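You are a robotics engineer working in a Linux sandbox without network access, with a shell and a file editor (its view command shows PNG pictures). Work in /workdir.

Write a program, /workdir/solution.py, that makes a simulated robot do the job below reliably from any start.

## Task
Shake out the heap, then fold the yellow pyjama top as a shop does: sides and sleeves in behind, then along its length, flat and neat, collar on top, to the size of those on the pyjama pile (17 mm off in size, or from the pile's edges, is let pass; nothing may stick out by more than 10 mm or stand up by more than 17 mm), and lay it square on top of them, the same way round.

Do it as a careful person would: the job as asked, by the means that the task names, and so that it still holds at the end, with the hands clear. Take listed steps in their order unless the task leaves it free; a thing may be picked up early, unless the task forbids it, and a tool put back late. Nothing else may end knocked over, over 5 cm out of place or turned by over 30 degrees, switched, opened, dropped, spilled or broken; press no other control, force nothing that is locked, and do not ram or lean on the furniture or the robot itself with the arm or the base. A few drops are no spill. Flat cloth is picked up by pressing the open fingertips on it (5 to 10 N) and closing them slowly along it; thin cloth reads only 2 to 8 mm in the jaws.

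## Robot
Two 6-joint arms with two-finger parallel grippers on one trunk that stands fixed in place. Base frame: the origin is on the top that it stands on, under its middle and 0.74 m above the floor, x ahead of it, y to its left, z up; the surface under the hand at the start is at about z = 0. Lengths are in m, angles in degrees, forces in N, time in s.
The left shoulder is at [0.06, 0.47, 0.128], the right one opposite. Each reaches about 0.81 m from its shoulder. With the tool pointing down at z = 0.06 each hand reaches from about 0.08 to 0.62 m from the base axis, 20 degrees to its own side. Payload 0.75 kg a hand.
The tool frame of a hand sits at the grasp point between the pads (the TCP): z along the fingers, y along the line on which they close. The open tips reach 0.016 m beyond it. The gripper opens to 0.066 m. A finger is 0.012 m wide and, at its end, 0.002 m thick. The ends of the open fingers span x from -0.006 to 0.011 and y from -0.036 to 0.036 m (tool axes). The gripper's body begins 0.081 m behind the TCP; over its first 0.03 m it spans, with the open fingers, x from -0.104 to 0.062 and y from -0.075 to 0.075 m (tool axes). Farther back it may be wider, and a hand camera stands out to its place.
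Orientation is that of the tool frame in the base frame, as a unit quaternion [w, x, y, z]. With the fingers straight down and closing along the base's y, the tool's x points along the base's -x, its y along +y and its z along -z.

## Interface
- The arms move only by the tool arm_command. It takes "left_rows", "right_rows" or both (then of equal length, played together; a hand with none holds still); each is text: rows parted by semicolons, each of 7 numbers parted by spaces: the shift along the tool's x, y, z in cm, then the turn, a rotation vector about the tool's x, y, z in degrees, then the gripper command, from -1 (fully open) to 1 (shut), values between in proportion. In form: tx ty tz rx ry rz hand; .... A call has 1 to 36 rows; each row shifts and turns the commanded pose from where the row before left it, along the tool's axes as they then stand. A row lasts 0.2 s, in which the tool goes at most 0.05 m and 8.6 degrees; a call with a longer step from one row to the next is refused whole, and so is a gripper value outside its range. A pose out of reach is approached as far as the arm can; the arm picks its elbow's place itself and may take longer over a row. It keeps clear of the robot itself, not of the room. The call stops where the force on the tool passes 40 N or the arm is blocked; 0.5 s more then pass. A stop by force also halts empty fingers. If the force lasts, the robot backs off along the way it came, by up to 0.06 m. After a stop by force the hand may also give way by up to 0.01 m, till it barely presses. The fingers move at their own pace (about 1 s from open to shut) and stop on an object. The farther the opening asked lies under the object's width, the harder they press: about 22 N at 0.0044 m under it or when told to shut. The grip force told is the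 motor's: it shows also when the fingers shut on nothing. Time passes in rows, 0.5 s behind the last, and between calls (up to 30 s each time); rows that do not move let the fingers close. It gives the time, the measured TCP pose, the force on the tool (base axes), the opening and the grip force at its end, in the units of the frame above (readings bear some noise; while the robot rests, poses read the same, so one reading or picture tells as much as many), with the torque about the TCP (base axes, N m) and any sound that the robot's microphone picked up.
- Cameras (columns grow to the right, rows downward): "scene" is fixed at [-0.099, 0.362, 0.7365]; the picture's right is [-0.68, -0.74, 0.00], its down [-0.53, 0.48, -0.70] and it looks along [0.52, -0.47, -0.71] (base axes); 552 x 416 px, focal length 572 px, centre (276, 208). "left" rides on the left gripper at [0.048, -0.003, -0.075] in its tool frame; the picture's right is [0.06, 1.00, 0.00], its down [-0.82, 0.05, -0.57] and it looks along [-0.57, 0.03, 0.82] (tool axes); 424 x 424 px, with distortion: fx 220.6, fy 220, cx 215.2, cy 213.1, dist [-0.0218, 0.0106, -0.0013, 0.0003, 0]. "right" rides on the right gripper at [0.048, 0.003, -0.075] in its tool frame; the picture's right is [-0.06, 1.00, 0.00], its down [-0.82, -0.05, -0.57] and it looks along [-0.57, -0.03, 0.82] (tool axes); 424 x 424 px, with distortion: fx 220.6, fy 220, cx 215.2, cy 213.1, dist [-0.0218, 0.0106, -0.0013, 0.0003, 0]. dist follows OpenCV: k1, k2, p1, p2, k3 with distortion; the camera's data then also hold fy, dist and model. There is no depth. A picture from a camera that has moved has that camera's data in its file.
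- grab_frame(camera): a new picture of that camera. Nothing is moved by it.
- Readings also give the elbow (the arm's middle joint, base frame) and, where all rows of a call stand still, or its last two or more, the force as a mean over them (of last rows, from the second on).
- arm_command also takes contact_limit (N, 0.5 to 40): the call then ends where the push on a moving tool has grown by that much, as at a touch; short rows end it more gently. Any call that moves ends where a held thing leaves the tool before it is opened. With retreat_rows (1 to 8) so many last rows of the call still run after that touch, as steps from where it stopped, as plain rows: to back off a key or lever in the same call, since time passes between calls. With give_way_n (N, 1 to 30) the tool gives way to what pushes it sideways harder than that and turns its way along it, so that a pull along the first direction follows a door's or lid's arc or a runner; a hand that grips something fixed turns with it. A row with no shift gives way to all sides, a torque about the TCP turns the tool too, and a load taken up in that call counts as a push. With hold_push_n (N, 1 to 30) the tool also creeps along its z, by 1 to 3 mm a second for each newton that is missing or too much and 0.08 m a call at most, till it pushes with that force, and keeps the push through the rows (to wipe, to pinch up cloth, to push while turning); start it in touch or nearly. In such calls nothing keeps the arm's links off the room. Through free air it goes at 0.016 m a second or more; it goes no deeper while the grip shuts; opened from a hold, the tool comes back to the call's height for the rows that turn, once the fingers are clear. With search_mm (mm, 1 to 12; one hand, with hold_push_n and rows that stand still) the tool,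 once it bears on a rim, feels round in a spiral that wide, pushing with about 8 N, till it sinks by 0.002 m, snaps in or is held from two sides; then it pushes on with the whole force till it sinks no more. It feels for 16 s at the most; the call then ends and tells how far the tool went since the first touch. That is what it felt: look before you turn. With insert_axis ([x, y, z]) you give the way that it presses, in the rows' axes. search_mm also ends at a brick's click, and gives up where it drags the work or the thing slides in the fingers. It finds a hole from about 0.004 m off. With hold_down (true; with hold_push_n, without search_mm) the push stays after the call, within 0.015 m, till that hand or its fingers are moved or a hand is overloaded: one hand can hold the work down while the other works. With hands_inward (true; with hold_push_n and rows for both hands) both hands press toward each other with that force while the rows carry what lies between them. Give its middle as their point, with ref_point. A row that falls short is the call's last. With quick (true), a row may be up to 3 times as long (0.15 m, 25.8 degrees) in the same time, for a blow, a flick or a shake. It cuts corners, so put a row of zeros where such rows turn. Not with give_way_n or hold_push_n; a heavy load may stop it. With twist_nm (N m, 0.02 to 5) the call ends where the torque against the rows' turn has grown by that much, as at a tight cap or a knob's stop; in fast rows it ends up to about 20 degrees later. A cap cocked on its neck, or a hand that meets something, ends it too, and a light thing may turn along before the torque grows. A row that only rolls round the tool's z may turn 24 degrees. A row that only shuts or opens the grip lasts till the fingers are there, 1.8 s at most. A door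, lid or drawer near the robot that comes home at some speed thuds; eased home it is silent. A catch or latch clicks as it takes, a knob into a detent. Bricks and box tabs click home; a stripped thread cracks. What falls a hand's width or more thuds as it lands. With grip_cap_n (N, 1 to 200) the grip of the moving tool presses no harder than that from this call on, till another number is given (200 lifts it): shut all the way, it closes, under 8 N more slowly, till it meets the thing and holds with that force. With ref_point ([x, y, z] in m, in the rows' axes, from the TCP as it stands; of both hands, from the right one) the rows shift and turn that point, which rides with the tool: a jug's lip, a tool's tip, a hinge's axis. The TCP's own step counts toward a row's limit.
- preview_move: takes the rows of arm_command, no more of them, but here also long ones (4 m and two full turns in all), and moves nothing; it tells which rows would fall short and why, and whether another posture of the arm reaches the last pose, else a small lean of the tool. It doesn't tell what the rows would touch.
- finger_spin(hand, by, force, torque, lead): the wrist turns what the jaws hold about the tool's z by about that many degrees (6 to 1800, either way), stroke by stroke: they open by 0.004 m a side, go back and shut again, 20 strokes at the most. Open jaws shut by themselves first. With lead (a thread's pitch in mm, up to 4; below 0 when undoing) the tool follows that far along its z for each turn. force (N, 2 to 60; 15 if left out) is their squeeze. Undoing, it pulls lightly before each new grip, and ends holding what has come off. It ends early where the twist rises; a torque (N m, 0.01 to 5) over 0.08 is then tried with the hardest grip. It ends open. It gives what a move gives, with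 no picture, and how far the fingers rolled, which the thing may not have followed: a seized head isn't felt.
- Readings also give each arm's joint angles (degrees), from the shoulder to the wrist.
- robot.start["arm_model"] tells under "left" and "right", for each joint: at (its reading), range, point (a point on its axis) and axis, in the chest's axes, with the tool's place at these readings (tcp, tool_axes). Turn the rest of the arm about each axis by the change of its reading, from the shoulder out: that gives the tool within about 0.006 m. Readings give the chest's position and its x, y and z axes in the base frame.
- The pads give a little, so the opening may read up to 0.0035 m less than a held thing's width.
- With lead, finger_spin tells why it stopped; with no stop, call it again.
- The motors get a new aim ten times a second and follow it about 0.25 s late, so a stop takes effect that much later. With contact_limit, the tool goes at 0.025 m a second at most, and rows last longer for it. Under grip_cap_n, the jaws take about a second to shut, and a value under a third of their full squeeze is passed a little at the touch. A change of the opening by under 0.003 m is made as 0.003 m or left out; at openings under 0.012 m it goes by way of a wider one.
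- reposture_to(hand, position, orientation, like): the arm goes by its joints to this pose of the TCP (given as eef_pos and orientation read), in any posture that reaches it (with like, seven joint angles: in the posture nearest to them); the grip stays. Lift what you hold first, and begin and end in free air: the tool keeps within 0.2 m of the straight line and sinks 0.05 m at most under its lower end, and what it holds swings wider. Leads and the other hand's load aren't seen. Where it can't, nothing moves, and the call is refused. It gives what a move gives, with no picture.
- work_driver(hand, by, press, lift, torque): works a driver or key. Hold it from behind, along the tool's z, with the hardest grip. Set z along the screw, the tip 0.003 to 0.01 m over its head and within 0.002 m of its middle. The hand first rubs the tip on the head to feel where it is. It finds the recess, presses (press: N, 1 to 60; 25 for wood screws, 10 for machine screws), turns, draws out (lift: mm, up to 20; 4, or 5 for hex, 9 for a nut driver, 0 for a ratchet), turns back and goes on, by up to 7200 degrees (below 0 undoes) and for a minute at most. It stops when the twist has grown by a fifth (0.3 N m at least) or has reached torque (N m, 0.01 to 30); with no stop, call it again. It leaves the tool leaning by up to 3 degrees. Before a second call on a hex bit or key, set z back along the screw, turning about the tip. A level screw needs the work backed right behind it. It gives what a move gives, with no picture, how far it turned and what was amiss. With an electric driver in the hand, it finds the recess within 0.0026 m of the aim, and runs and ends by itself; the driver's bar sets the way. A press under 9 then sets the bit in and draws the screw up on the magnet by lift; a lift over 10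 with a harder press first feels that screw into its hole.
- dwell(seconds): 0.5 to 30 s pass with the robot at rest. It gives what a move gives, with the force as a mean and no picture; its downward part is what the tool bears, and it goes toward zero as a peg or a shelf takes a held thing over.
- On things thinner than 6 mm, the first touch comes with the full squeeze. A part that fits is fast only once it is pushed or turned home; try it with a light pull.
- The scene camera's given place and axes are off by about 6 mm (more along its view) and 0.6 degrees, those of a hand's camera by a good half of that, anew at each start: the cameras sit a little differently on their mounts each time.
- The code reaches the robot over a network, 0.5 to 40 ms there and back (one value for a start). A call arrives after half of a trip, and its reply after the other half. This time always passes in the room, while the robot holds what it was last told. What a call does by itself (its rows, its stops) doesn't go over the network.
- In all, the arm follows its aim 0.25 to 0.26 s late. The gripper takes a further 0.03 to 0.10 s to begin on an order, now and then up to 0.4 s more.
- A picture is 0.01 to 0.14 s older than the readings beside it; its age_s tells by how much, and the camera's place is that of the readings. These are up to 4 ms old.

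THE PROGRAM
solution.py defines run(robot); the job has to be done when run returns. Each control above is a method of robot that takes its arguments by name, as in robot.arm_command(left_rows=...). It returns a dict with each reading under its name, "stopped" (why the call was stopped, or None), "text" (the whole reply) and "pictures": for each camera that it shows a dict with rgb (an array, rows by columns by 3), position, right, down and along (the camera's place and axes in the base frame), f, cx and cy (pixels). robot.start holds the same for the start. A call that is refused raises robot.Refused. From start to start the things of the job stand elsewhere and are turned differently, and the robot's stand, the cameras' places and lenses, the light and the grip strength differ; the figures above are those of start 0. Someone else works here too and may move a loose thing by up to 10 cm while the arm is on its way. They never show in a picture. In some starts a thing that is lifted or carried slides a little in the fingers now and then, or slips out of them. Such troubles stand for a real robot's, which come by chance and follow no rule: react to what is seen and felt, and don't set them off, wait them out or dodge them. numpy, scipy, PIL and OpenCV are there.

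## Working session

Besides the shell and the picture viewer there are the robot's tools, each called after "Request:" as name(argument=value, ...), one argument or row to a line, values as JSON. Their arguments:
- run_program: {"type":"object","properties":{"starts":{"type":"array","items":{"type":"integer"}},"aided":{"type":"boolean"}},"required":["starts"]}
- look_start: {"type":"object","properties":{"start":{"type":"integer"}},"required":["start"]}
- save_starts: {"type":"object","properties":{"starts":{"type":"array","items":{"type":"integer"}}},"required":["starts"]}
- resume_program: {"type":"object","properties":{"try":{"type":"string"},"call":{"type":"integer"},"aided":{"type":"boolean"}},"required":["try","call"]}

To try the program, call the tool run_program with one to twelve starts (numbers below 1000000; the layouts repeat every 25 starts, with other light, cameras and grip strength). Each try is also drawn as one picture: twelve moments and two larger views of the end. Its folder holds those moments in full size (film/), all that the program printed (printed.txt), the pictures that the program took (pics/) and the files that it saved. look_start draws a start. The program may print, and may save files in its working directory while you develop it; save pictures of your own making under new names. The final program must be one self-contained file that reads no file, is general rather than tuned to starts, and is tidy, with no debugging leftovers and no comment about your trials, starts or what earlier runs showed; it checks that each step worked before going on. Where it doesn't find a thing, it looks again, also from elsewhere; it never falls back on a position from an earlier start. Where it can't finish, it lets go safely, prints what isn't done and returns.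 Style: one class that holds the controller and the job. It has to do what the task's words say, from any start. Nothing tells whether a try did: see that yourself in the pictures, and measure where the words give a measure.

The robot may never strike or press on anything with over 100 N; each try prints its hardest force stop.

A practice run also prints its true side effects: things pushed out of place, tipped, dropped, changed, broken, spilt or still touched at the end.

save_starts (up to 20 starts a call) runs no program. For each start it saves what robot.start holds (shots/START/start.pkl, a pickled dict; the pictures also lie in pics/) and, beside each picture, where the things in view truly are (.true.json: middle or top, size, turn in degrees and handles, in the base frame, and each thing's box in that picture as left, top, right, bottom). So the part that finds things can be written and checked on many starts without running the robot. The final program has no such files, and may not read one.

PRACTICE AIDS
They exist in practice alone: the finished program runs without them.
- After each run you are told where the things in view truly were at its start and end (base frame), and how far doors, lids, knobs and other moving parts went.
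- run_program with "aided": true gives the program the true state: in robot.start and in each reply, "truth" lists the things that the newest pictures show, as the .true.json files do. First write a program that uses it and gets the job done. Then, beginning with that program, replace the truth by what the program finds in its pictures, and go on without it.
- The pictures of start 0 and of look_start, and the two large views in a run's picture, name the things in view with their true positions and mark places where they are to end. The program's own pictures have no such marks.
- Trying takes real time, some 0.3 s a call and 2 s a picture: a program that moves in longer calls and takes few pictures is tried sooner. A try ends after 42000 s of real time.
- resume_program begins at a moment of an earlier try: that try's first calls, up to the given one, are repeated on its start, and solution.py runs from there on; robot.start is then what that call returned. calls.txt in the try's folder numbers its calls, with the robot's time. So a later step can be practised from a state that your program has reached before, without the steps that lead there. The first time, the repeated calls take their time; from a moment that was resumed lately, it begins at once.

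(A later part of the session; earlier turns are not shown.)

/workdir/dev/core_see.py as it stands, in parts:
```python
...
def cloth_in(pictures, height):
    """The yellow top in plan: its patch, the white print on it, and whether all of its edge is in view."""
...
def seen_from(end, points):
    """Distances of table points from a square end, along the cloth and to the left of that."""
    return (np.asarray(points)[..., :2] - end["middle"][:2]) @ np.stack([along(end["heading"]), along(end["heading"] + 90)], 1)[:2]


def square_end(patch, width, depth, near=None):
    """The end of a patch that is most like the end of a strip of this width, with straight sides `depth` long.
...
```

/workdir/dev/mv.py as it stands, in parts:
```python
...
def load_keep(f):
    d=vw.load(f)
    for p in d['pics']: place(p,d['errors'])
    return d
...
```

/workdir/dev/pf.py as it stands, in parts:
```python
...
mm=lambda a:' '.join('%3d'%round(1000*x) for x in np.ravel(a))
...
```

```bash
cd /workdir/dev; python3 dw.py 030 | cut -c1-200; python3 /tmp/lf.py 030 2>&1 | cut -c1-240
```

```text
150 -33  21   6  -3 ->  -5   3   7  -4 | d  28 -17 way  40  39 at  30  25 g 46 42  neck  64  15 hem  44  36 d  21  16 cuffs d  27  20 z  36  32
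152 -30  17  -2   7 ->  -6  -1  -1  -3 | d  24 -18 way  36  34 at  34  34 g 67 19  neck  70  24 hem  33  19 d  24  14 cuffs d  34  19 z  44  38
154 -28  19  -1   2 -> -13  10   4   2 | d  16  -9 way  38  36 at  15  23 g 49 36  neck  75   1 hem  34  27 d   8   6 cuffs d  21   4 z  56  36
155 -43  27  14 -15 ->   1  17  19 -17 | d  44 -10 way  49  49 at  14   6 g 73 48  neck  43  34 hem  24 -29 d   0   0 cuffs d  38  29 z  43  39
155   2  16  19 -17 ->  10  13  24 -15 | d   8  -4 way  21  15 at  62  46 g 75 73  neck  77  26 hem  24 -29 d   0   0 cuffs d  12   7 z  39  38
155 -25  17   1   5 ->  -1   7   3   9 | d  24 -10 way  33  32 at  20  33 g 62 62  neck  65  26 hem  48  22 d   6  13 cuffs d  19  12 z  44  35
158 -42  27  -1  -1 ->  -9   5   3   0 | d  32 -22 way  47  46 at  23  11 g 67 62  neck  64  27 hem  33   5 d  32  22 cuffs d  43  32 z  34  34
161 -15  19  24  -3 ->   1  15  22   4 | d  17  -4 way  31  28 at  40  48 g 34 38  neck  64  37 hem  37  19 d   3  -1 cuffs d  18  18 z  34  38
161   3  14  39 -14 ->   9   6  40 -12 | d   6  -8 way  15  17 at  75  68 g 71 4  neck 101  12 hem  40  18 d   0   0 cuffs d   8   8 z  38  43
163 -28  17   0   8 ->   0   0   4   9 | d  28 -17 way  26  33 at  33  31 g 54 61  neck  66  19 hem  52  30 d  21  24 cuffs d  23  19 z  39  30
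165 -19  20  10  14 ->  -3  17  12  14 | d  16  -3 way  31  31 at  13  35 g 67 16  neck  72  21 hem  21  10 d  13   1 cuffs d  15   8 z  41  37
165  -5  16  12  14 ->   2  14  13  14 | d   7  -1 way  20  20 at  38  52 g 68 16  neck  93   5 hem  34  11 d  -1   2 cuffs d   7   4 z  37  37
165   4  12  13  14 ->   3  10  14  15 | d  -1  -1 way  13  12 at  48  71 g 61 2  neck  98   3 hem  33  13 d   0   1 cuffs d   4   3 z  37  37
167 -54  12   1  12 -> -19 -11   7   7 | d  35 -23 way  45  44 at   9   3 g 88 8  neck -20  66 hem  46  32 d  35  27 cuffs d  39  24 z  68  63
167 -19 -10   7   7 ->   0 -16  10   4 | d  19  -6 way  13  17 at  54  49 g 84 36  neck  45  27 hem  80  58 d   8   5 cuffs d  13   7 z  63  56
167   1 -16  11   4 ->  13  -8  12   1 | d  12   8 way -10 -21 at  69  57 g 76 44  neck  72  49 hem  88  63 d  -9  -6 cuffs d  -8  -9 z  56  33
171  -6   5  12  19 ->   5  -3  13  17 | d  12  -8 way   8  16 at  27  56 g 86 5  neck  71  23 hem  43  20 d   7   0 cuffs d   9   1 z  51  35
171 -14   0  13  15 ->   6  -5  12  22 | d  20  -5 way  23  17 at  47  38 g 22 44  neck  72  33 hem  50  23 d   9   6 cuffs d  14  17 z  43  34
173 -25  19  -3  17 ->   2   3   3  15 | d  27 -16 way  34  35 at  22  30 g 79 72  neck  72  25 hem  38  29 d  30  25 cuffs d  30  27 z  43  32
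173 -35  18   3   7 ->   4   5   5  12 | d  38 -13 way  40  41 at  24  22 g 43 65  neck  56  42 hem  31  27 d  12  21 cuffs d  32  31 z  48  35
173 -36  11   0  10 ->  -8  -6   0  12 | d  28 -17 way  38  37 at  12  28 g 65 65  neck  46  38 hem  34  35 d  23  13 cuffs d  24  15 z  67  47
174 -34  19   5   3 ->  -9   7   6   0 | d  25 -12 way  39  39 at  14  24 g 33 51  neck  63  33 hem  36  13 d  14   4 cuffs d  27   8 z  48  36
150 hem  -2 169 close  -3 163 chest -11 183 | pinched R,L  53 -65 carried  59 -71 z  31  32 up  60 -74 | corners  14 -11 ->  24 -24 | strip mid  11  13  12   7 w 169 167 169 175
152 hem  -1 152 close  -2 150 chest  -3 174 | pinched R,L  52 -56 carried  54 -59 z  31  32 up  59 -61 | corners  20   0 ->  19 -21 | strip mid   2   3   3   4 w 158 166 170 170
154 hem  -2 174 close  -3 169 chest  -6 182 | pinched R,L  59 -65 carried  63 -72 z  30  32 up  65 -74 | corners  27  -9 ->  45 -17 | strip mid   7   6   5   3 w 166 169 171 175
155 hem  -5 136 close  -7 128 chest   2 166 | pinched R,L  36 -45 carried  39 -47 z  27  31 up  39 -50 | corners  21   4 ->  22  -1 | strip mid  -3  -2   0   3 w 140 150 156 158
155 hem   0 163 close  -1 157 chest  -5 175 | pinched R,L  54 -60 carried  58 -64 z  27  30 up  61 -67 | corners  33  -3 ->  30 -21 | strip mid   4   7   7   3 w 163 163 161 167
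158 hem   0 155 close  -1 148 chest  -1 171 | pinched R,L  46 -55 carried  49 -61 z  23  32 up  50 -62 | corners  14  -4 ->  25  -7 | strip mid   2  -1   1   0 w 161 167 166 169
161 hem  -4 192 close  -4 180 chest  -6 188 | pinched R,L  66 -73 carried  69 -78 z  25  30 up  72 -79 | corners  33 -34 ->  58 -39 | strip mid   5   7   5   3 w 184 182 184 176
161 hem   3 174 close   4 160 chest  -4 190 | pinched R,L  54 -63 carried  56 -68 z  27  30 up  58 -70 | corners  27 -16 ->  31 -24 | strip mid   1   6   4   3 w 180 186 176 180
163 hem  -1 173 close  -2 169 chest  -6 183 | pinched R,L  56 -66 carried  60 -68 z  26  33 up  64 -72 | corners  31  -9 ->  32 -18 | strip mid   5   8   6   3 w 175 175 171 173
165 hem  -1 182 close   0 176 chest  -4 185 | pinched R,L  63 -69 carried  64 -75 z  27  32 up  69 -79 | corners  24 -25 ->  37 -34 | strip mid   3   5   5   2 w 181 179 173 175
167 hem  -1 176 close   1 172 chest  -5 190 | pinched R,L  60 -68 carried  66 -72 z  28  33 up  67 -74 | corners  22 -17 ->  25 -25 | strip mid   5   5   6   5 w 178 180 174 186
171 hem   0 181 close   0 173 chest  -7 179 | pinched R,L  63 -69 carried  68 -72 z  29  31 up  68 -73 | corners  42 -27 ->  51 -43 | strip mid   7   8   8   5 w 179 176 169 171
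171 hem  -5 186 close   3 166 chest  -1 182 | pinched R,L  58 -59 carried  61 -65 z  25  30 up  61 -65 | corners  40 -23 ->  43 -31 | strip mid   1   3   3   1 w 180 176 172 174
171 hem   2 174 close   0 162 chest  -6 187 | pinched R,L  52 -65 carried  54 -72 z  28  33 up  57 -72 | corners  51 -18 ->  53 -35 | strip mid   4   3   9   4 w 180 181 174 178
173 hem  -3 166 close  -2 164 chest  -1 174 | pinched R,L  60 -63 carried  62 -68 z  29  33 up  66 -71 | corners  27 -16 ->  41 -19 | strip mid   0   2   2   1 w 170 172 176 174
173 hem  -2 163 close  -4 159 chest   3 181 | pinched R,L  50 -60 carried  51 -65 z  29  32 up  56 -68 | corners  44 -12 ->  49 -15 | strip mid  -3  -3  -3   0 w 167 167 168 177
173 hem  -4 163 close  -6 159 chest  -7 181 | pinched R,L  52 -61 carried  56 -66 z  27  31 up  59 -68 | corners  51  -9 ->  48 -19 | strip mid   8   9   8   2 w 162 166 171 173
174 hem  -3 166 close  -2 164 chest  -3 172 | pinched R,L  60 -64 carried  61 -73 z  28  31 up  66 -73 | corners  20 -13 ->  30 -24 | strip mid   3   3   3   1 w 164 166 166 170
174 hem  -1 166 close  -1 163 chest   0 176 | pinched R,L  54 -62 carried  54 -66 z  28  31 up  57 -68 | corners  25 -11 ->  25 -21 | strip mid   1   1   2   1 w 159 167 169 172
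```

```bash
cd /workdir/dev; head -12 fl.py; python3 fl.py 030 all end 5
```

```text
"""fl.py run starts which cols: blended overhead view of laid keeps (which = list of indices or 'end' = last of each attempt)"""
exec(open("/workdir/dev/pv.py").read().split("a=sys.argv; ims=[]; box=(-0.15")[0])
a=sys.argv; ims=[]; box=(-0.145,0.145,-0.13,0.13)
for run in a[1].split(','):
 for dd in sorted(glob.glob(f'/workdir/runs/{run}_start*'),key=lambda d:int(d.split('start')[1])):
    s=dd.split('start')[1]
    if a[2]!='all' and s not in a[2].split(','): continue
    fs=files(run,['laid'],[s]); n=[int(f[-12:-9]) for f in fs]
    if a[3]=='end': fs=[f for f,k,m in zip(fs,n,n[1:]+[999]) if m>k+4]
    elif a[3]!='all': fs=[fs[int(k)] for k in a[3].split(',') if len(fs)>int(k)>=-len(fs)]
    for f in fs:
        d=load_keep(f); c,h=d['pile']['middle'],d['pile']['heading']
```

View /workdir/pics/v.png

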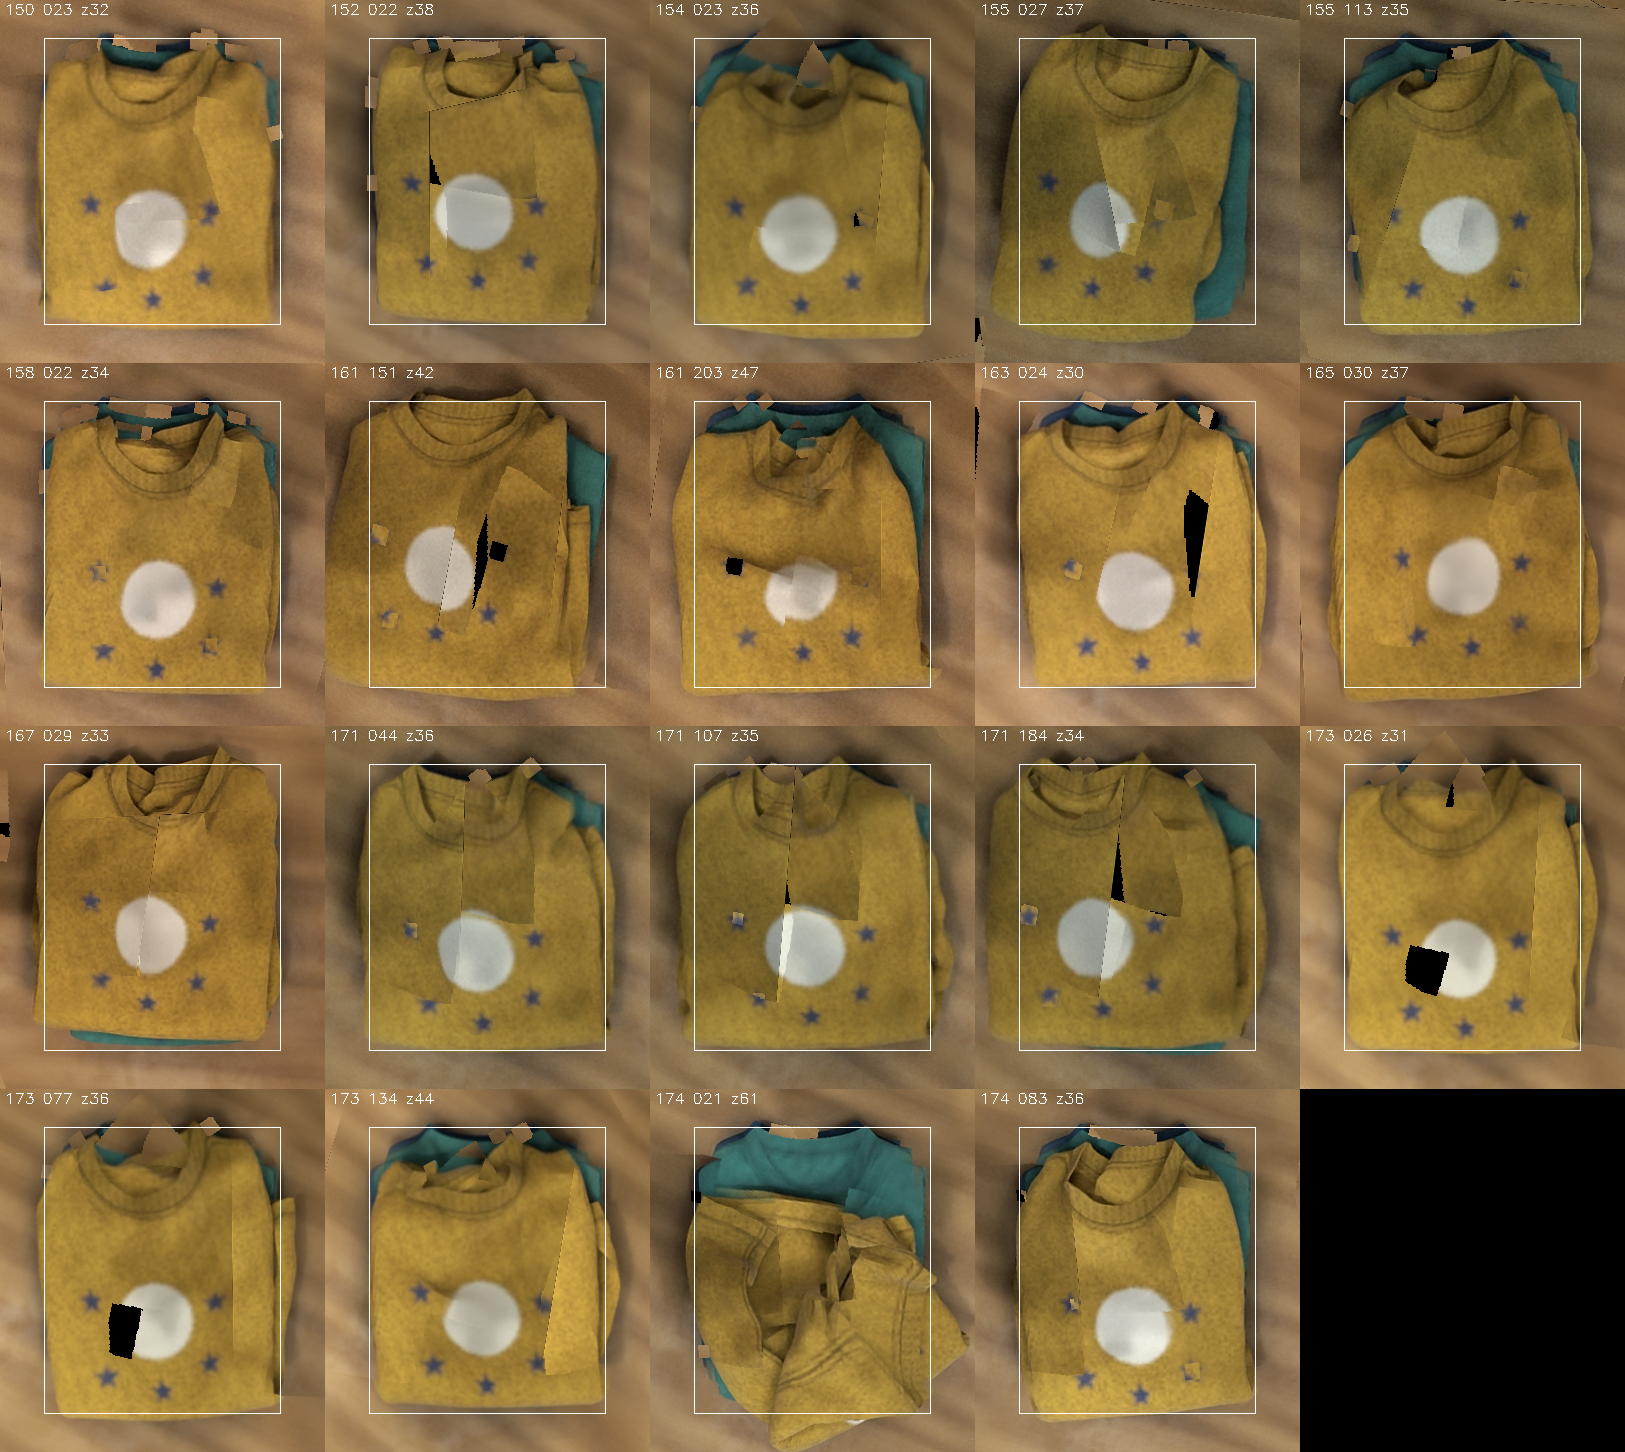

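```bash
cd /workdir/dev; cat /tmp/ll.py; python3 /tmp/ll.py 030,029 2>&1 | cut -c1-260; python3 pk.py 030 all
```

```text
exec(open('/workdir/dev/pf.py').read().split("if __name__=='__main__'")[0])
import re
def tips(line):
    return {h:np.array(x.split(),float) for h,x in re.findall(r' ([lr]) \[([^\]]*)\]',line)}
for run in sys.argv[1].split(','):
  for dd in sorted(glob.glob(f'/workdir/runs/{run}_start*'),key=lambda d:int(d.split('start')[1])):
    s=dd.split('start')[1]; L=open(dd+'/log.txt').read().split('\n')
    keep=lambda xs,t:[int(x.split('KEEP ')[1].split()[0]) for x in xs if 'KEEP' in x and f' {t} ' in x]
    for i in [j for j,x in enumerate(L) if 'PINCH lay_on_pile right' in x and len(tips(L[j+1]))==2]:
        if not keep(L[i:],'laid'): continue
        A=load_keep(f'{dd}/k{keep(L[:i],"pack")[-1]:03d}_pack.pkl'); B=load_keep(f'{dd}/k{keep(L[i:],"laid")[0]:03d}_laid.pkl'); P=B['pile']
        pk=square_end(cloth_in(A['pics'],0.014)['patch'],0.186,0.17,180); m,w=cross_section(pk['local'],0.16)
        o=overhangs(P,seen_from(P,outline(stack_cloth(B,P)['patch'])))
        jl=[j for j in range(i) if 'PINCH lay_on_pile left' in L[j]][-1]
        back=lambda j:next(tips(L[k]) for k in range(j,0,-1) if tips(L[k]))
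        a={**back(jl),**back(i)}; T=[tips(x) for x in L[i+1:i+12] if len(tips(x))==2]
        hem=seen_from(P,np.array(B['truth']['own_corners']))
        print(s,'len,w',mm([pk['length'],w]),'pinch L,R u',mm([seen_from(pk,a[h])[0] for h in 'lr']),'v',mm([m-seen_from(pk,a[h])[1] for h in 'lr']),'g',L[jl].split()[-1][3:],L[i].split()[-1][3:],'| over v',mm([seen_from(P,T[1][h])[1] for h in 'lr']),'end u',mm([seen_from(P,T[2][h])[0] for h in 'lr']),'v',mm([seen_from(P,T[2][h])[1] for h in 'lr']),'z',mm([T[2][h][2]-.042 for h in 'lr']),'| laid',mm(o),'| pile',P['middle'][:2].round(2),round(P['heading']))
150 len,w 241 187 pinch L,R u 153 152 v  59 -56 g 07 072 | over v  69 -61 end u   8  15 v  68 -61 z  18  21 | laid -32  20   6  -3 | pile [ 0.35 -0.18] 14
152 len,w 249 182 pinch L,R u 143 145 v  50 -52 g 081 081 | over v  59 -58 end u   9  14 v  58 -58 z  19  22 | laid -30  17  -2   7 | pile [ 0.31 -0.22] 24
154 len,w 247 189 pinch L,R u 147 147 v  60 -59 g 062 069 | over v  69 -66 end u   6   8 v  68 -65 z  18  17 | laid -28  19  -1   2 | pile [ 0.45 -0.14] 30
155 len,w 238 172 pinch L,R u 160 161 v  38 -42 g 079 068 | over v  42 -50 end u  15  15 v  47 -51 z  16  18 | laid -43  26  14 -15 | pile [ 0.31 -0.19] 14
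155 len,w 245 183 pinch L,R u 149 149 v  54 -55 g 077 077 | over v  61 -63 end u  12  11 v  62 -63 z  19  20 | laid -23  15   1   5 | pile [ 0.33 -0.17] 10
158 len,w 237 185 pinch L,R u 165 166 v  50 -48 g 07 073 | over v  60 -52 end u  18  22 v  58 -56 z  16  20 | laid -37  22   1  -2 | pile [ 0.39 -0.14] 18
161 len,w 256 186 pinch L,R u 138 140 v  65 -63 g 078 065 | over v  73 -69 end u  -2   3 v  71 -71 z  21  17 | laid -15  19  24  -3 | pile [ 0.39 -0.18] 29
161 len,w 257 190 pinch L,R u 142 142 v  56 -57 g 082 071 | over v  64 -62 end u   5   8 v  63 -67 z  22  19 | laid -14   4  16   0 | pile [ 0.4  -0.17] 26
163 len,w 246 195 pinch L,R u 148 148 v  61 -63 g 065 066 | over v  70 -69 end u  11  11 v  72 -69 z  19  16 | laid -25  14   0   8 | pile [ 0.37 -0.19] 34
165 len,w 252 193 pinch L,R u 145 148 v  63 -64 g 063 067 | over v  75 -70 end u   8  12 v  71 -72 z  20  17 | laid -19  20  10  14 | pile [ 0.39 -0.15] 18
167 len,w 253 192 pinch L,R u 136 134 v  61 -63 g 076 064 | over v  71 -69 end u   7   7 v  70 -71 z  20  22 | laid -54  12   1  12 | pile [ 0.3  -0.18] 4
171 len,w 263 187 pinch L,R u 137 138 v  62 -60 g 073 074 | over v  72 -66 end u  11  10 v  70 -67 z  22  18 | laid  -3  -5  11   5 | pile [ 0.34 -0.21] 24
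171 len,w 261 184 pinch L,R u 143 141 v  57 -59 g 069 083 | over v  69 -63 end u  13  13 v  68 -65 z  18  19 | laid  -2   0  13  16 | pile [ 0.33 -0.19] 31
171 len,w 257 188 pinch L,R u 136 139 v  55 -59 g 069 074 | over v  66 -63 end u   4   5 v  64 -64 z  20  19 | laid -14   0  13  15 | pile [ 0.36 -0.2 ] 29
173 len,w 243 188 pinch L,R u 155 154 v  58 -60 g 065 072 | over v  69 -68 end u  16  14 v  68 -68 z  17  17 | laid -22  16  -3  17 | pile [ 0.44 -0.14] 30
173 len,w 241 189 pinch L,R u 152 152 v  56 -55 g 065 076 | over v  68 -61 end u  11   7 v  66 -61 z  17  17 | laid -33  17   3   7 | pile [ 0.45 -0.13] 26
173 len,w 248 186 pinch L,R u 145 146 v  56 -56 g 036 065 | over v  64 -63 end u  11  10 v  66 -64 z  15  16 | laid -35  10   0  10 | pile [ 0.44 -0.15] 35
174 len,w 248 180 pinch L,R u 144 145 v  59 -57 g 052 068 | over v  68 -62 end u  16  13 v  70 -65 z  12  21 | laid -48  31  10  31 | pile [ 0.33 -0.19] 21
174 len,w 243 185 pinch L,R u 152 151 v  55 -57 g 08 062 | over v  64 -62 end u  16  14 v  66 -65 z  14  18 | laid -31  16   5   3 | pile [ 0.35 -0.16] 17
126 len,w 248 181 pinch L,R u 151 149 v  52 -49 g 06 085 | over v  62 -55 end u  24  26 v  58 -57 z  12  20 | laid -13  -9  -2  11 | pile [ 0.28 -0.18] 2
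131 len,w 244 176 pinch L,R u 153 152 v  53 -52 g 073 08 | over v  61 -58 end u  28  32 v  63 -59 z  16  22 | laid -13  -2 -10  12 | pile [ 0.35 -0.17] 12
131 len,w 245 185 pinch L,R u 152 147 v  59 -62 g 07 073 | over v  69 -66 end u  28  27 v  67 -69 z  18  21 | laid -11  -7   2  -6 | pile [ 0.36 -0.17] 15
134 len,w 239 173 pinch L,R u 155 158 v  41 -42 g 072 083 | over v  51 -47 end u  24  25 v  50 -49 z  17  19 | laid -21  -1  -3  -6 | pile [ 0.29 -0.16] 0
134 len,w 241 179 pinch L,R u 159 153 v  63 -50 g 043 079 | over v  73 -55 end u  29  24 v  72 -55 z  21  18 | laid -29   2   3  -2 | pile [ 0.3  -0.17] 4
135 len,w 245 188 pinch L,R u 148 149 v  55 -58 g 077 075 | over v  64 -62 end u  24  26 v  68 -65 z  15  22 | laid -23  18  -4  12 | pile [ 0.34 -0.17] 17
137 len,w 249 191 pinch L,R u 156 148 v  69 -53 g 065 071 | over v  81 -56 end u  31  32 v  76 -57 z  11  18 | laid -12   4   5   2 | pile [ 0.36 -0.15] 8
137 len,w 248 189 pinch L,R u 155 151 v  57 -62 g 081 077 | over v  63 -67 end u  30  26 v  64 -69 z  17  18 | laid -15   8 -10  24 | pile [ 0.36 -0.18] 16
138 len,w 242 193 pinch L,R u 155 154 v  64 -61 g 071 077 | over v  72 -69 end u  26  27 v  72 -70 z  17  17 | laid -29   1   9  11 | pile [ 0.38 -0.18] 33
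138 len,w 248 188 pinch L,R u 147 146 v  59 -56 g 081 087 | over v  69 -64 end u  18  21 v  67 -65 z  20  17 | laid   4   1   5   6 | pile [ 0.39 -0.17] 30
141 len,w 244 178 pinch L,R u 157 154 v  53 -52 g 068 072 | over v  62 -58 end u  29  28 v  62 -59 z  21  18 | laid -14  -1  -2   8 | pile [ 0.37 -0.17] 21
143 len,w 244 179 pinch L,R u 153 148 v  54 -57 g 066 061 | over v  64 -63 end u  33  26 v  64 -63 z  17  18 | laid -19   9  -6   8 | pile [ 0.4  -0.16] 30
143 len,w 243 181 pinch L,R u 150 146 v  52 -57 g 075 075 | over v  61 -62 end u  28  19 v  62 -64 z  15  17 | laid -22   4  -5  10 | pile [ 0.42 -0.15] 28
144 len,w 237 178 pinch L,R u 160 160 v  51 -49 g 069 076 | over v  59 -53 end u  30  28 v  60 -55 z  16  14 | laid -20   7  -5   7 | pile [ 0.41 -0.16] 26
146 len,w 250 186 pinch L,R u 141 141 v  50 -53 g 081 072 | over v  61 -58 end u  13  16 v  60 -61 z  21  23 | laid  -1 -10  15   9 | pile [ 0.33 -0.21] 27
147 len,w 231 182 pinch L,R u 155 152 v  58 -57 g 033 067 | over v  72 -64 end u  22  22 v  70 -63 z  15  15 | laid -31   6   7  -5 | pile [ 0.42 -0.15] 26
```

View /workdir/pics/v.png

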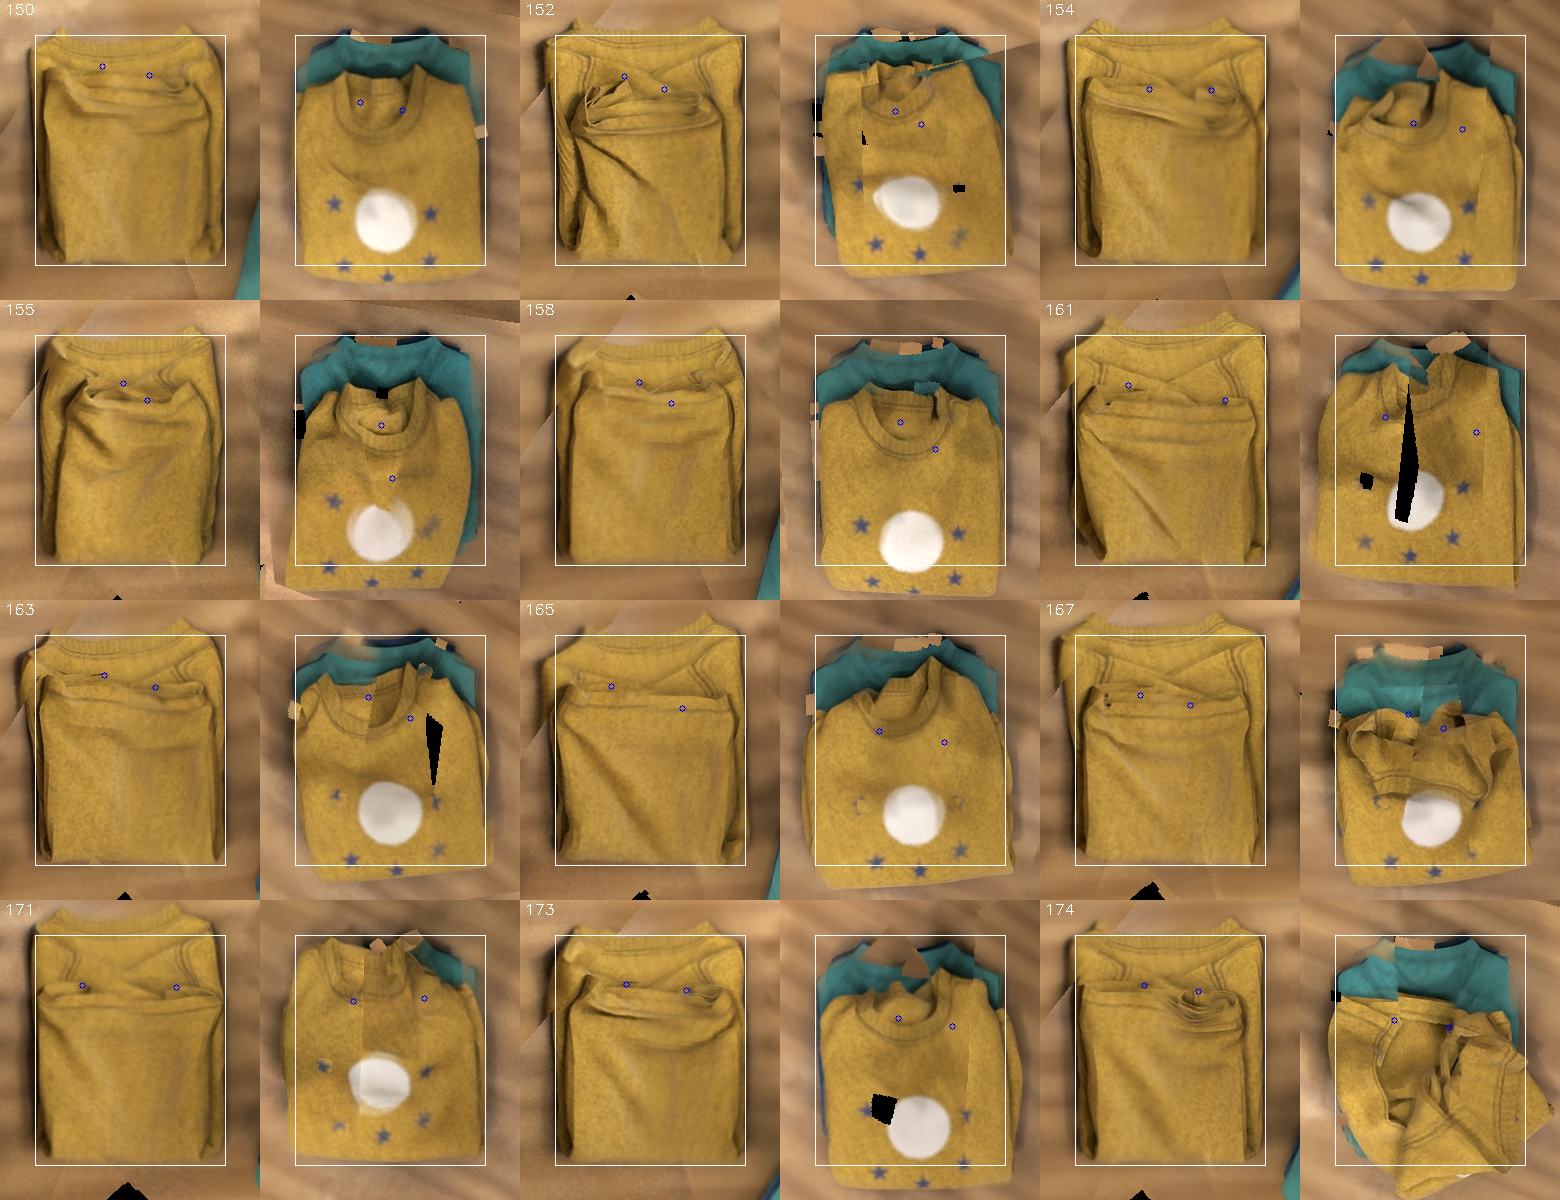

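```bash
cd /workdir/dev; cat > /tmp/pl.py <<'E'
exec(open('/workdir/dev/pf.py').read().split("if __name__=='__main__'")[0])
import re
def tips(line):
    return {h:np.array(x.split(),float) for h,x in re.findall(r' ([lr]) \[([^\]]*)\]',line)}
rows=[]
for run in sys.argv[1].split(','):
  for dd in sorted(glob.glob(f'/workdir/runs/{run}_start*'),key=lambda d:int(d.split('start')[1])):
    s=dd.split('start')[1]; L=open(dd+'/log.txt').read().split('\n')
    keep=lambda xs,t:[int(x.split('KEEP ')[1].split()[0]) for x in xs if 'KEEP' in x and f' {t} ' in x]
    for i in [j for j,x in enumerate(L) if 'PINCH fold_length right' in x and 'PINCH' not in L[j+1] and len(tips(L[j+1]))==2]:
        if not keep(L[i:],'pack'): continue
        d=load_keep(f'{dd}/k{keep(L[:i],"strip")[-2]:03d}_strip.pkl'); e=square_end(cloth_in(d['pics'],0.009)['patch'],0.186,0.3,180)
        p=load_keep(f'{dd}/k{keep(L[i:],"pack")[0]:03d}_pack.pkl'); pk=square_end(cloth_in(p['pics'],0.014)['patch'],0.186,0.17,180)
        if not pk: continue
        jl=[j for j in range(i) if 'PINCH fold_length left' in L[j]][-1]
        back=lambda j:next(tips(L[k]) for k in range(j,0,-1) if tips(L[k]))
        a={**back(jl),**back(i)}; b=tips(L[i+1]); u=lambda q:seen_from(e,np.array(q))[...,0]
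        T0,T1=d['truth'],p['truth']; H=d['home']
        ex={'029':None,'030':0.026}[run] or float(re.findall(r"EXTRA_LENGTH': ([\d.]+)",'\n'.join(L[:i]))[-1])
        lh=e['length']-H['length']-ex
        print(s,'home',mm([H['length'],H['width']]),'strip',mm([e['length']]),'true hem,neck',mm([*u(T0['own_corners'][:2]),u(T0['neck'])]),'pinch',mm([u(a[h]) for h in 'lr']),'g',L[jl].split()[-1][3:6],L[i].split()[-1][3:6],'2lh',mm([2*lh]),'carried',mm([u(b[h])-2*lh for h in 'lr']),'hem',mm(u(T1['own_corners'][:2])-2*lh),'neck d',mm([u(T1['neck'])-u(T0['neck'])]),'fold',mm([u(pk['middle'])-lh]),'collar',mm([u(pk['middle'])+pk['length']-e['length']]),'len',mm([pk['length'],pk['length']-H['length']-ex]))
E
python3 /tmp/pl.py 029,030 | cut -c1-230
```

```text
126 home 229 189 strip 438 true hem,neck  16  24 427 pinch  23  20 g 065 059 2lh 379 carried -29 -33 hem  -4 -34 neck d  -5 fold  -3 collar  -5 len 247  -2
131 home 226 189 strip 438 true hem,neck   9  20 422 pinch  23  19 g 032 053 2lh 375 carried -31 -30 hem  10 -14 neck d   0 fold   4 collar  -2 len 244  -6
131 home 226 189 strip 433 true hem,neck   6  14 423 pinch  23  22 g 073 049 2lh 372 carried -29 -29 hem   9  -7 neck d  -3 fold   3 collar   1 len 245  -1
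134 home 227 187 strip 437 true hem,neck  28  20 430 pinch  23  21 g 043 066 2lh 379 carried -28 -30 hem -14   0 neck d  -2 fold   3 collar  -6 len 238  -9
134 home 227 187 strip 434 true hem,neck  15  19 427 pinch  24  21 g 056 034 2lh 365 carried -28 -30 hem  16  -1 neck d  -4 fold   4 collar  -5 len 241 -10
135 home 227 187 strip 433 true hem,neck  18  27 410 pinch  25  22 g 063 027 2lh 365 carried -26 -27 hem   0 -22 neck d   0 fold   7 collar   1 len 245  -6
135 home 227 187 strip 435 true hem,neck   6  10 413 pinch  24  23 g 065 043 2lh 377 carried -30 -30 hem   2  -1 neck d   0 fold   6 collar  -1 len 240  -7
137 home 231 189 strip 439 true hem,neck   7  14 415 pinch  24  23 g 04 053 2lh 369 carried -30 -29 hem   5 -18 neck d  -2 fold   6 collar  -1 len 248  -7
137 home 231 189 strip 438 true hem,neck   7  13 416 pinch  24  22 g 053 047 2lh 375 carried -28 -29 hem  -3 -16 neck d   0 fold   4 collar   2 len 248  -2
138 home 229 189 strip 438 true hem,neck  11  20 418 pinch  23  22 g 065 068 2lh 377 carried -29 -26 hem   0  -8 neck d  -1 fold   5 collar  -5 len 239 -10
138 home 229 189 strip 436 true hem,neck  19  10 420 pinch  25  23 g 034 031 2lh 365 carried -29 -29 hem   2  -1 neck d  -4 fold   2 collar  -3 len 248  -5
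141 home 229 187 strip 440 true hem,neck   5  11 419 pinch  23  20 g 034 034 2lh 374 carried -31 -29 hem   7  -3 neck d  -3 fold   4 collar  -5 len 244  -9
143 home 226 187 strip 433 true hem,neck   6  17 417 pinch  23  22 g 06 062 2lh 367 carried -29 -30 hem  12  -8 neck d  -1 fold   5 collar   0 len 244  -5
143 home 226 187 strip 429 true hem,neck  12  14 417 pinch  24  22 g 065 064 2lh 366 carried -29 -30 hem   5  -7 neck d  -1 fold   4 collar   1 len 243  -3
144 home 226 187 strip 436 true hem,neck  16  31 424 pinch  23  20 g 063 038 2lh 381 carried -30 -29 hem   9  -9 neck d  -2 fold   7 collar  -3 len 237  -9
144 home 226 187 strip 426 true hem,neck  13  23 415 pinch  22  22 g 038 061 2lh 353 carried -29 -30 hem  11   6 neck d   0 fold  11 collar   2 len 241  -9
146 home 233 192 strip 433 true hem,neck  24  26 420 pinch  24  21 g 023 023 2lh 360 carried -30 -28 hem -14  -9 neck d   1 fold   1 collar  -2 len 250  -3
146 home 233 192 strip 433 true hem,neck  11  23 419 pinch  26  24 g 035 043 2lh 354 carried -27 -29 hem  -4 -21 neck d   0 fold   1 collar   2 len 257   1
147 home 222 183 strip 424 true hem,neck  11   6 412 pinch  25  24 g 041 033 2lh 356 carried -26 -29 hem  11   8 neck d   0 fold  10 collar  -4 len 231 -15
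150 home 227 187 strip 435 true hem,neck  14  19 422 pinch  22  21 g 052 044 2lh 365 carried -31 -27 hem  21  13 neck d  -3 fold   6 collar  -5 len 242 -11
152 home 227 187 strip 434 true hem,neck  13  18 430 pinch  22  22 g 059 057 2lh 362 carried -32 -28 hem  12  -3 neck d  -2 fold   4 collar  -2 len 248  -6
154 home 230 190 strip 435 true hem,neck  10  11 416 pinch  24  23 g 036 035 2lh 358 carried -29 -30 hem   1  -1 neck d  -1 fold   4 collar  -3 len 248  -8
155 home 229 188 strip 439 true hem,neck  12  27 433 pinch  24  21 g 064 064 2lh 369 carried -27 -31 hem   5 -12 neck d  -8 fold   8 collar  -7 len 239 -15
155 home 229 188 strip 436 true hem,neck  12  19 423 pinch  24  22 g 057 062 2lh 362 carried -30 -29 hem  20   2 neck d  -1 fold   8 collar  -1 len 245  -9
158 home 227 188 strip 443 true hem,neck  18  38 427 pinch  23  22 g 035 03 2lh 380 carried -30 -26 hem   0 -22 neck d  -6 fold   8 collar  -8 len 237 -16
161 home 232 192 strip 435 true hem,neck  18  28 422 pinch  23  20 g 034 044 2lh 354 carried -30 -28 hem   5  -7 neck d   0 fold   4 collar   0 len 254  -4
161 home 232 192 strip 440 true hem,neck  32  28 426 pinch  24  23 g 063 046 2lh 364 carried -28 -30 hem -13 -17 neck d   0 fold   3 collar   0 len 256  -3
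163 home 227 188 strip 435 true hem,neck   7  15 415 pinch  24  20 g 036 056 2lh 363 carried -29 -29 hem  13   0 neck d  -2 fold   5 collar  -2 len 246  -7
165 home 231 189 strip 439 true hem,neck  17  26 420 pinch  23  22 g 036 02 2lh 364 carried -28 -28 hem   2 -23 neck d  -1 fold   4 collar  -2 len 251  -6
167 home 228 188 strip 429 true hem,neck   6   7 408 pinch  25  20 g 04 044 2lh 349 carried -28 -28 hem  -5 -16 neck d  -1 fold   0 collar  -1 len 253  -1
171 home 231 190 strip 440 true hem,neck  10  12 425 pinch  24  25 g 036 041 2lh 367 carried -28 -28 hem -11 -13 neck d   0 fold  -5 collar   0 len 262   5
171 home 231 190 strip 443 true hem,neck  25  33 427 pinch  23  23 g 041 022 2lh 372 carried -29 -28 hem -17 -38 neck d  -1 fold  -5 collar   0 len 261   5
171 home 231 190 strip 434 true hem,neck  15  23 422 pinch  24  20 g 034 047 2lh 355 carried -27 -30 hem   0 -13 neck d  -1 fold   3 collar   2 len 256  -1
173 home 226 187 strip 438 true hem,neck  18  12 424 pinch  24  22 g 05 065 2lh 372 carried -29 -31 hem   1  -7 neck d  -1 fold   7 collar  -3 len 243  -9
173 home 226 187 strip 433 true hem,neck  12  23 418 pinch  24  20 g 065 036 2lh 362 carried -28 -30 hem  11  -5 neck d  -2 fold   9 collar  -2 len 241 -11
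173 home 226 187 strip 434 true hem,neck  11  10 414 pinch  24  20 g 043 054 2lh 364 carried -28 -30 hem  -7  -9 neck d   0 fold   2 collar  -2 len 248  -4
174 home 226 188 strip 433 true hem,neck  13   8 419 pinch  24  20 g 039 054 2lh 363 carried -31 -33 hem   1  -4 neck d  -1 fold   4 collar   0 len 247  -5
174 home 226 188 strip 435 true hem,neck   6  33 420 pinch  23  22 g 068 027 2lh 365 carried -30 -28 hem  17 -21 neck d   0 fold  10 collar   2 len 244  -8
```

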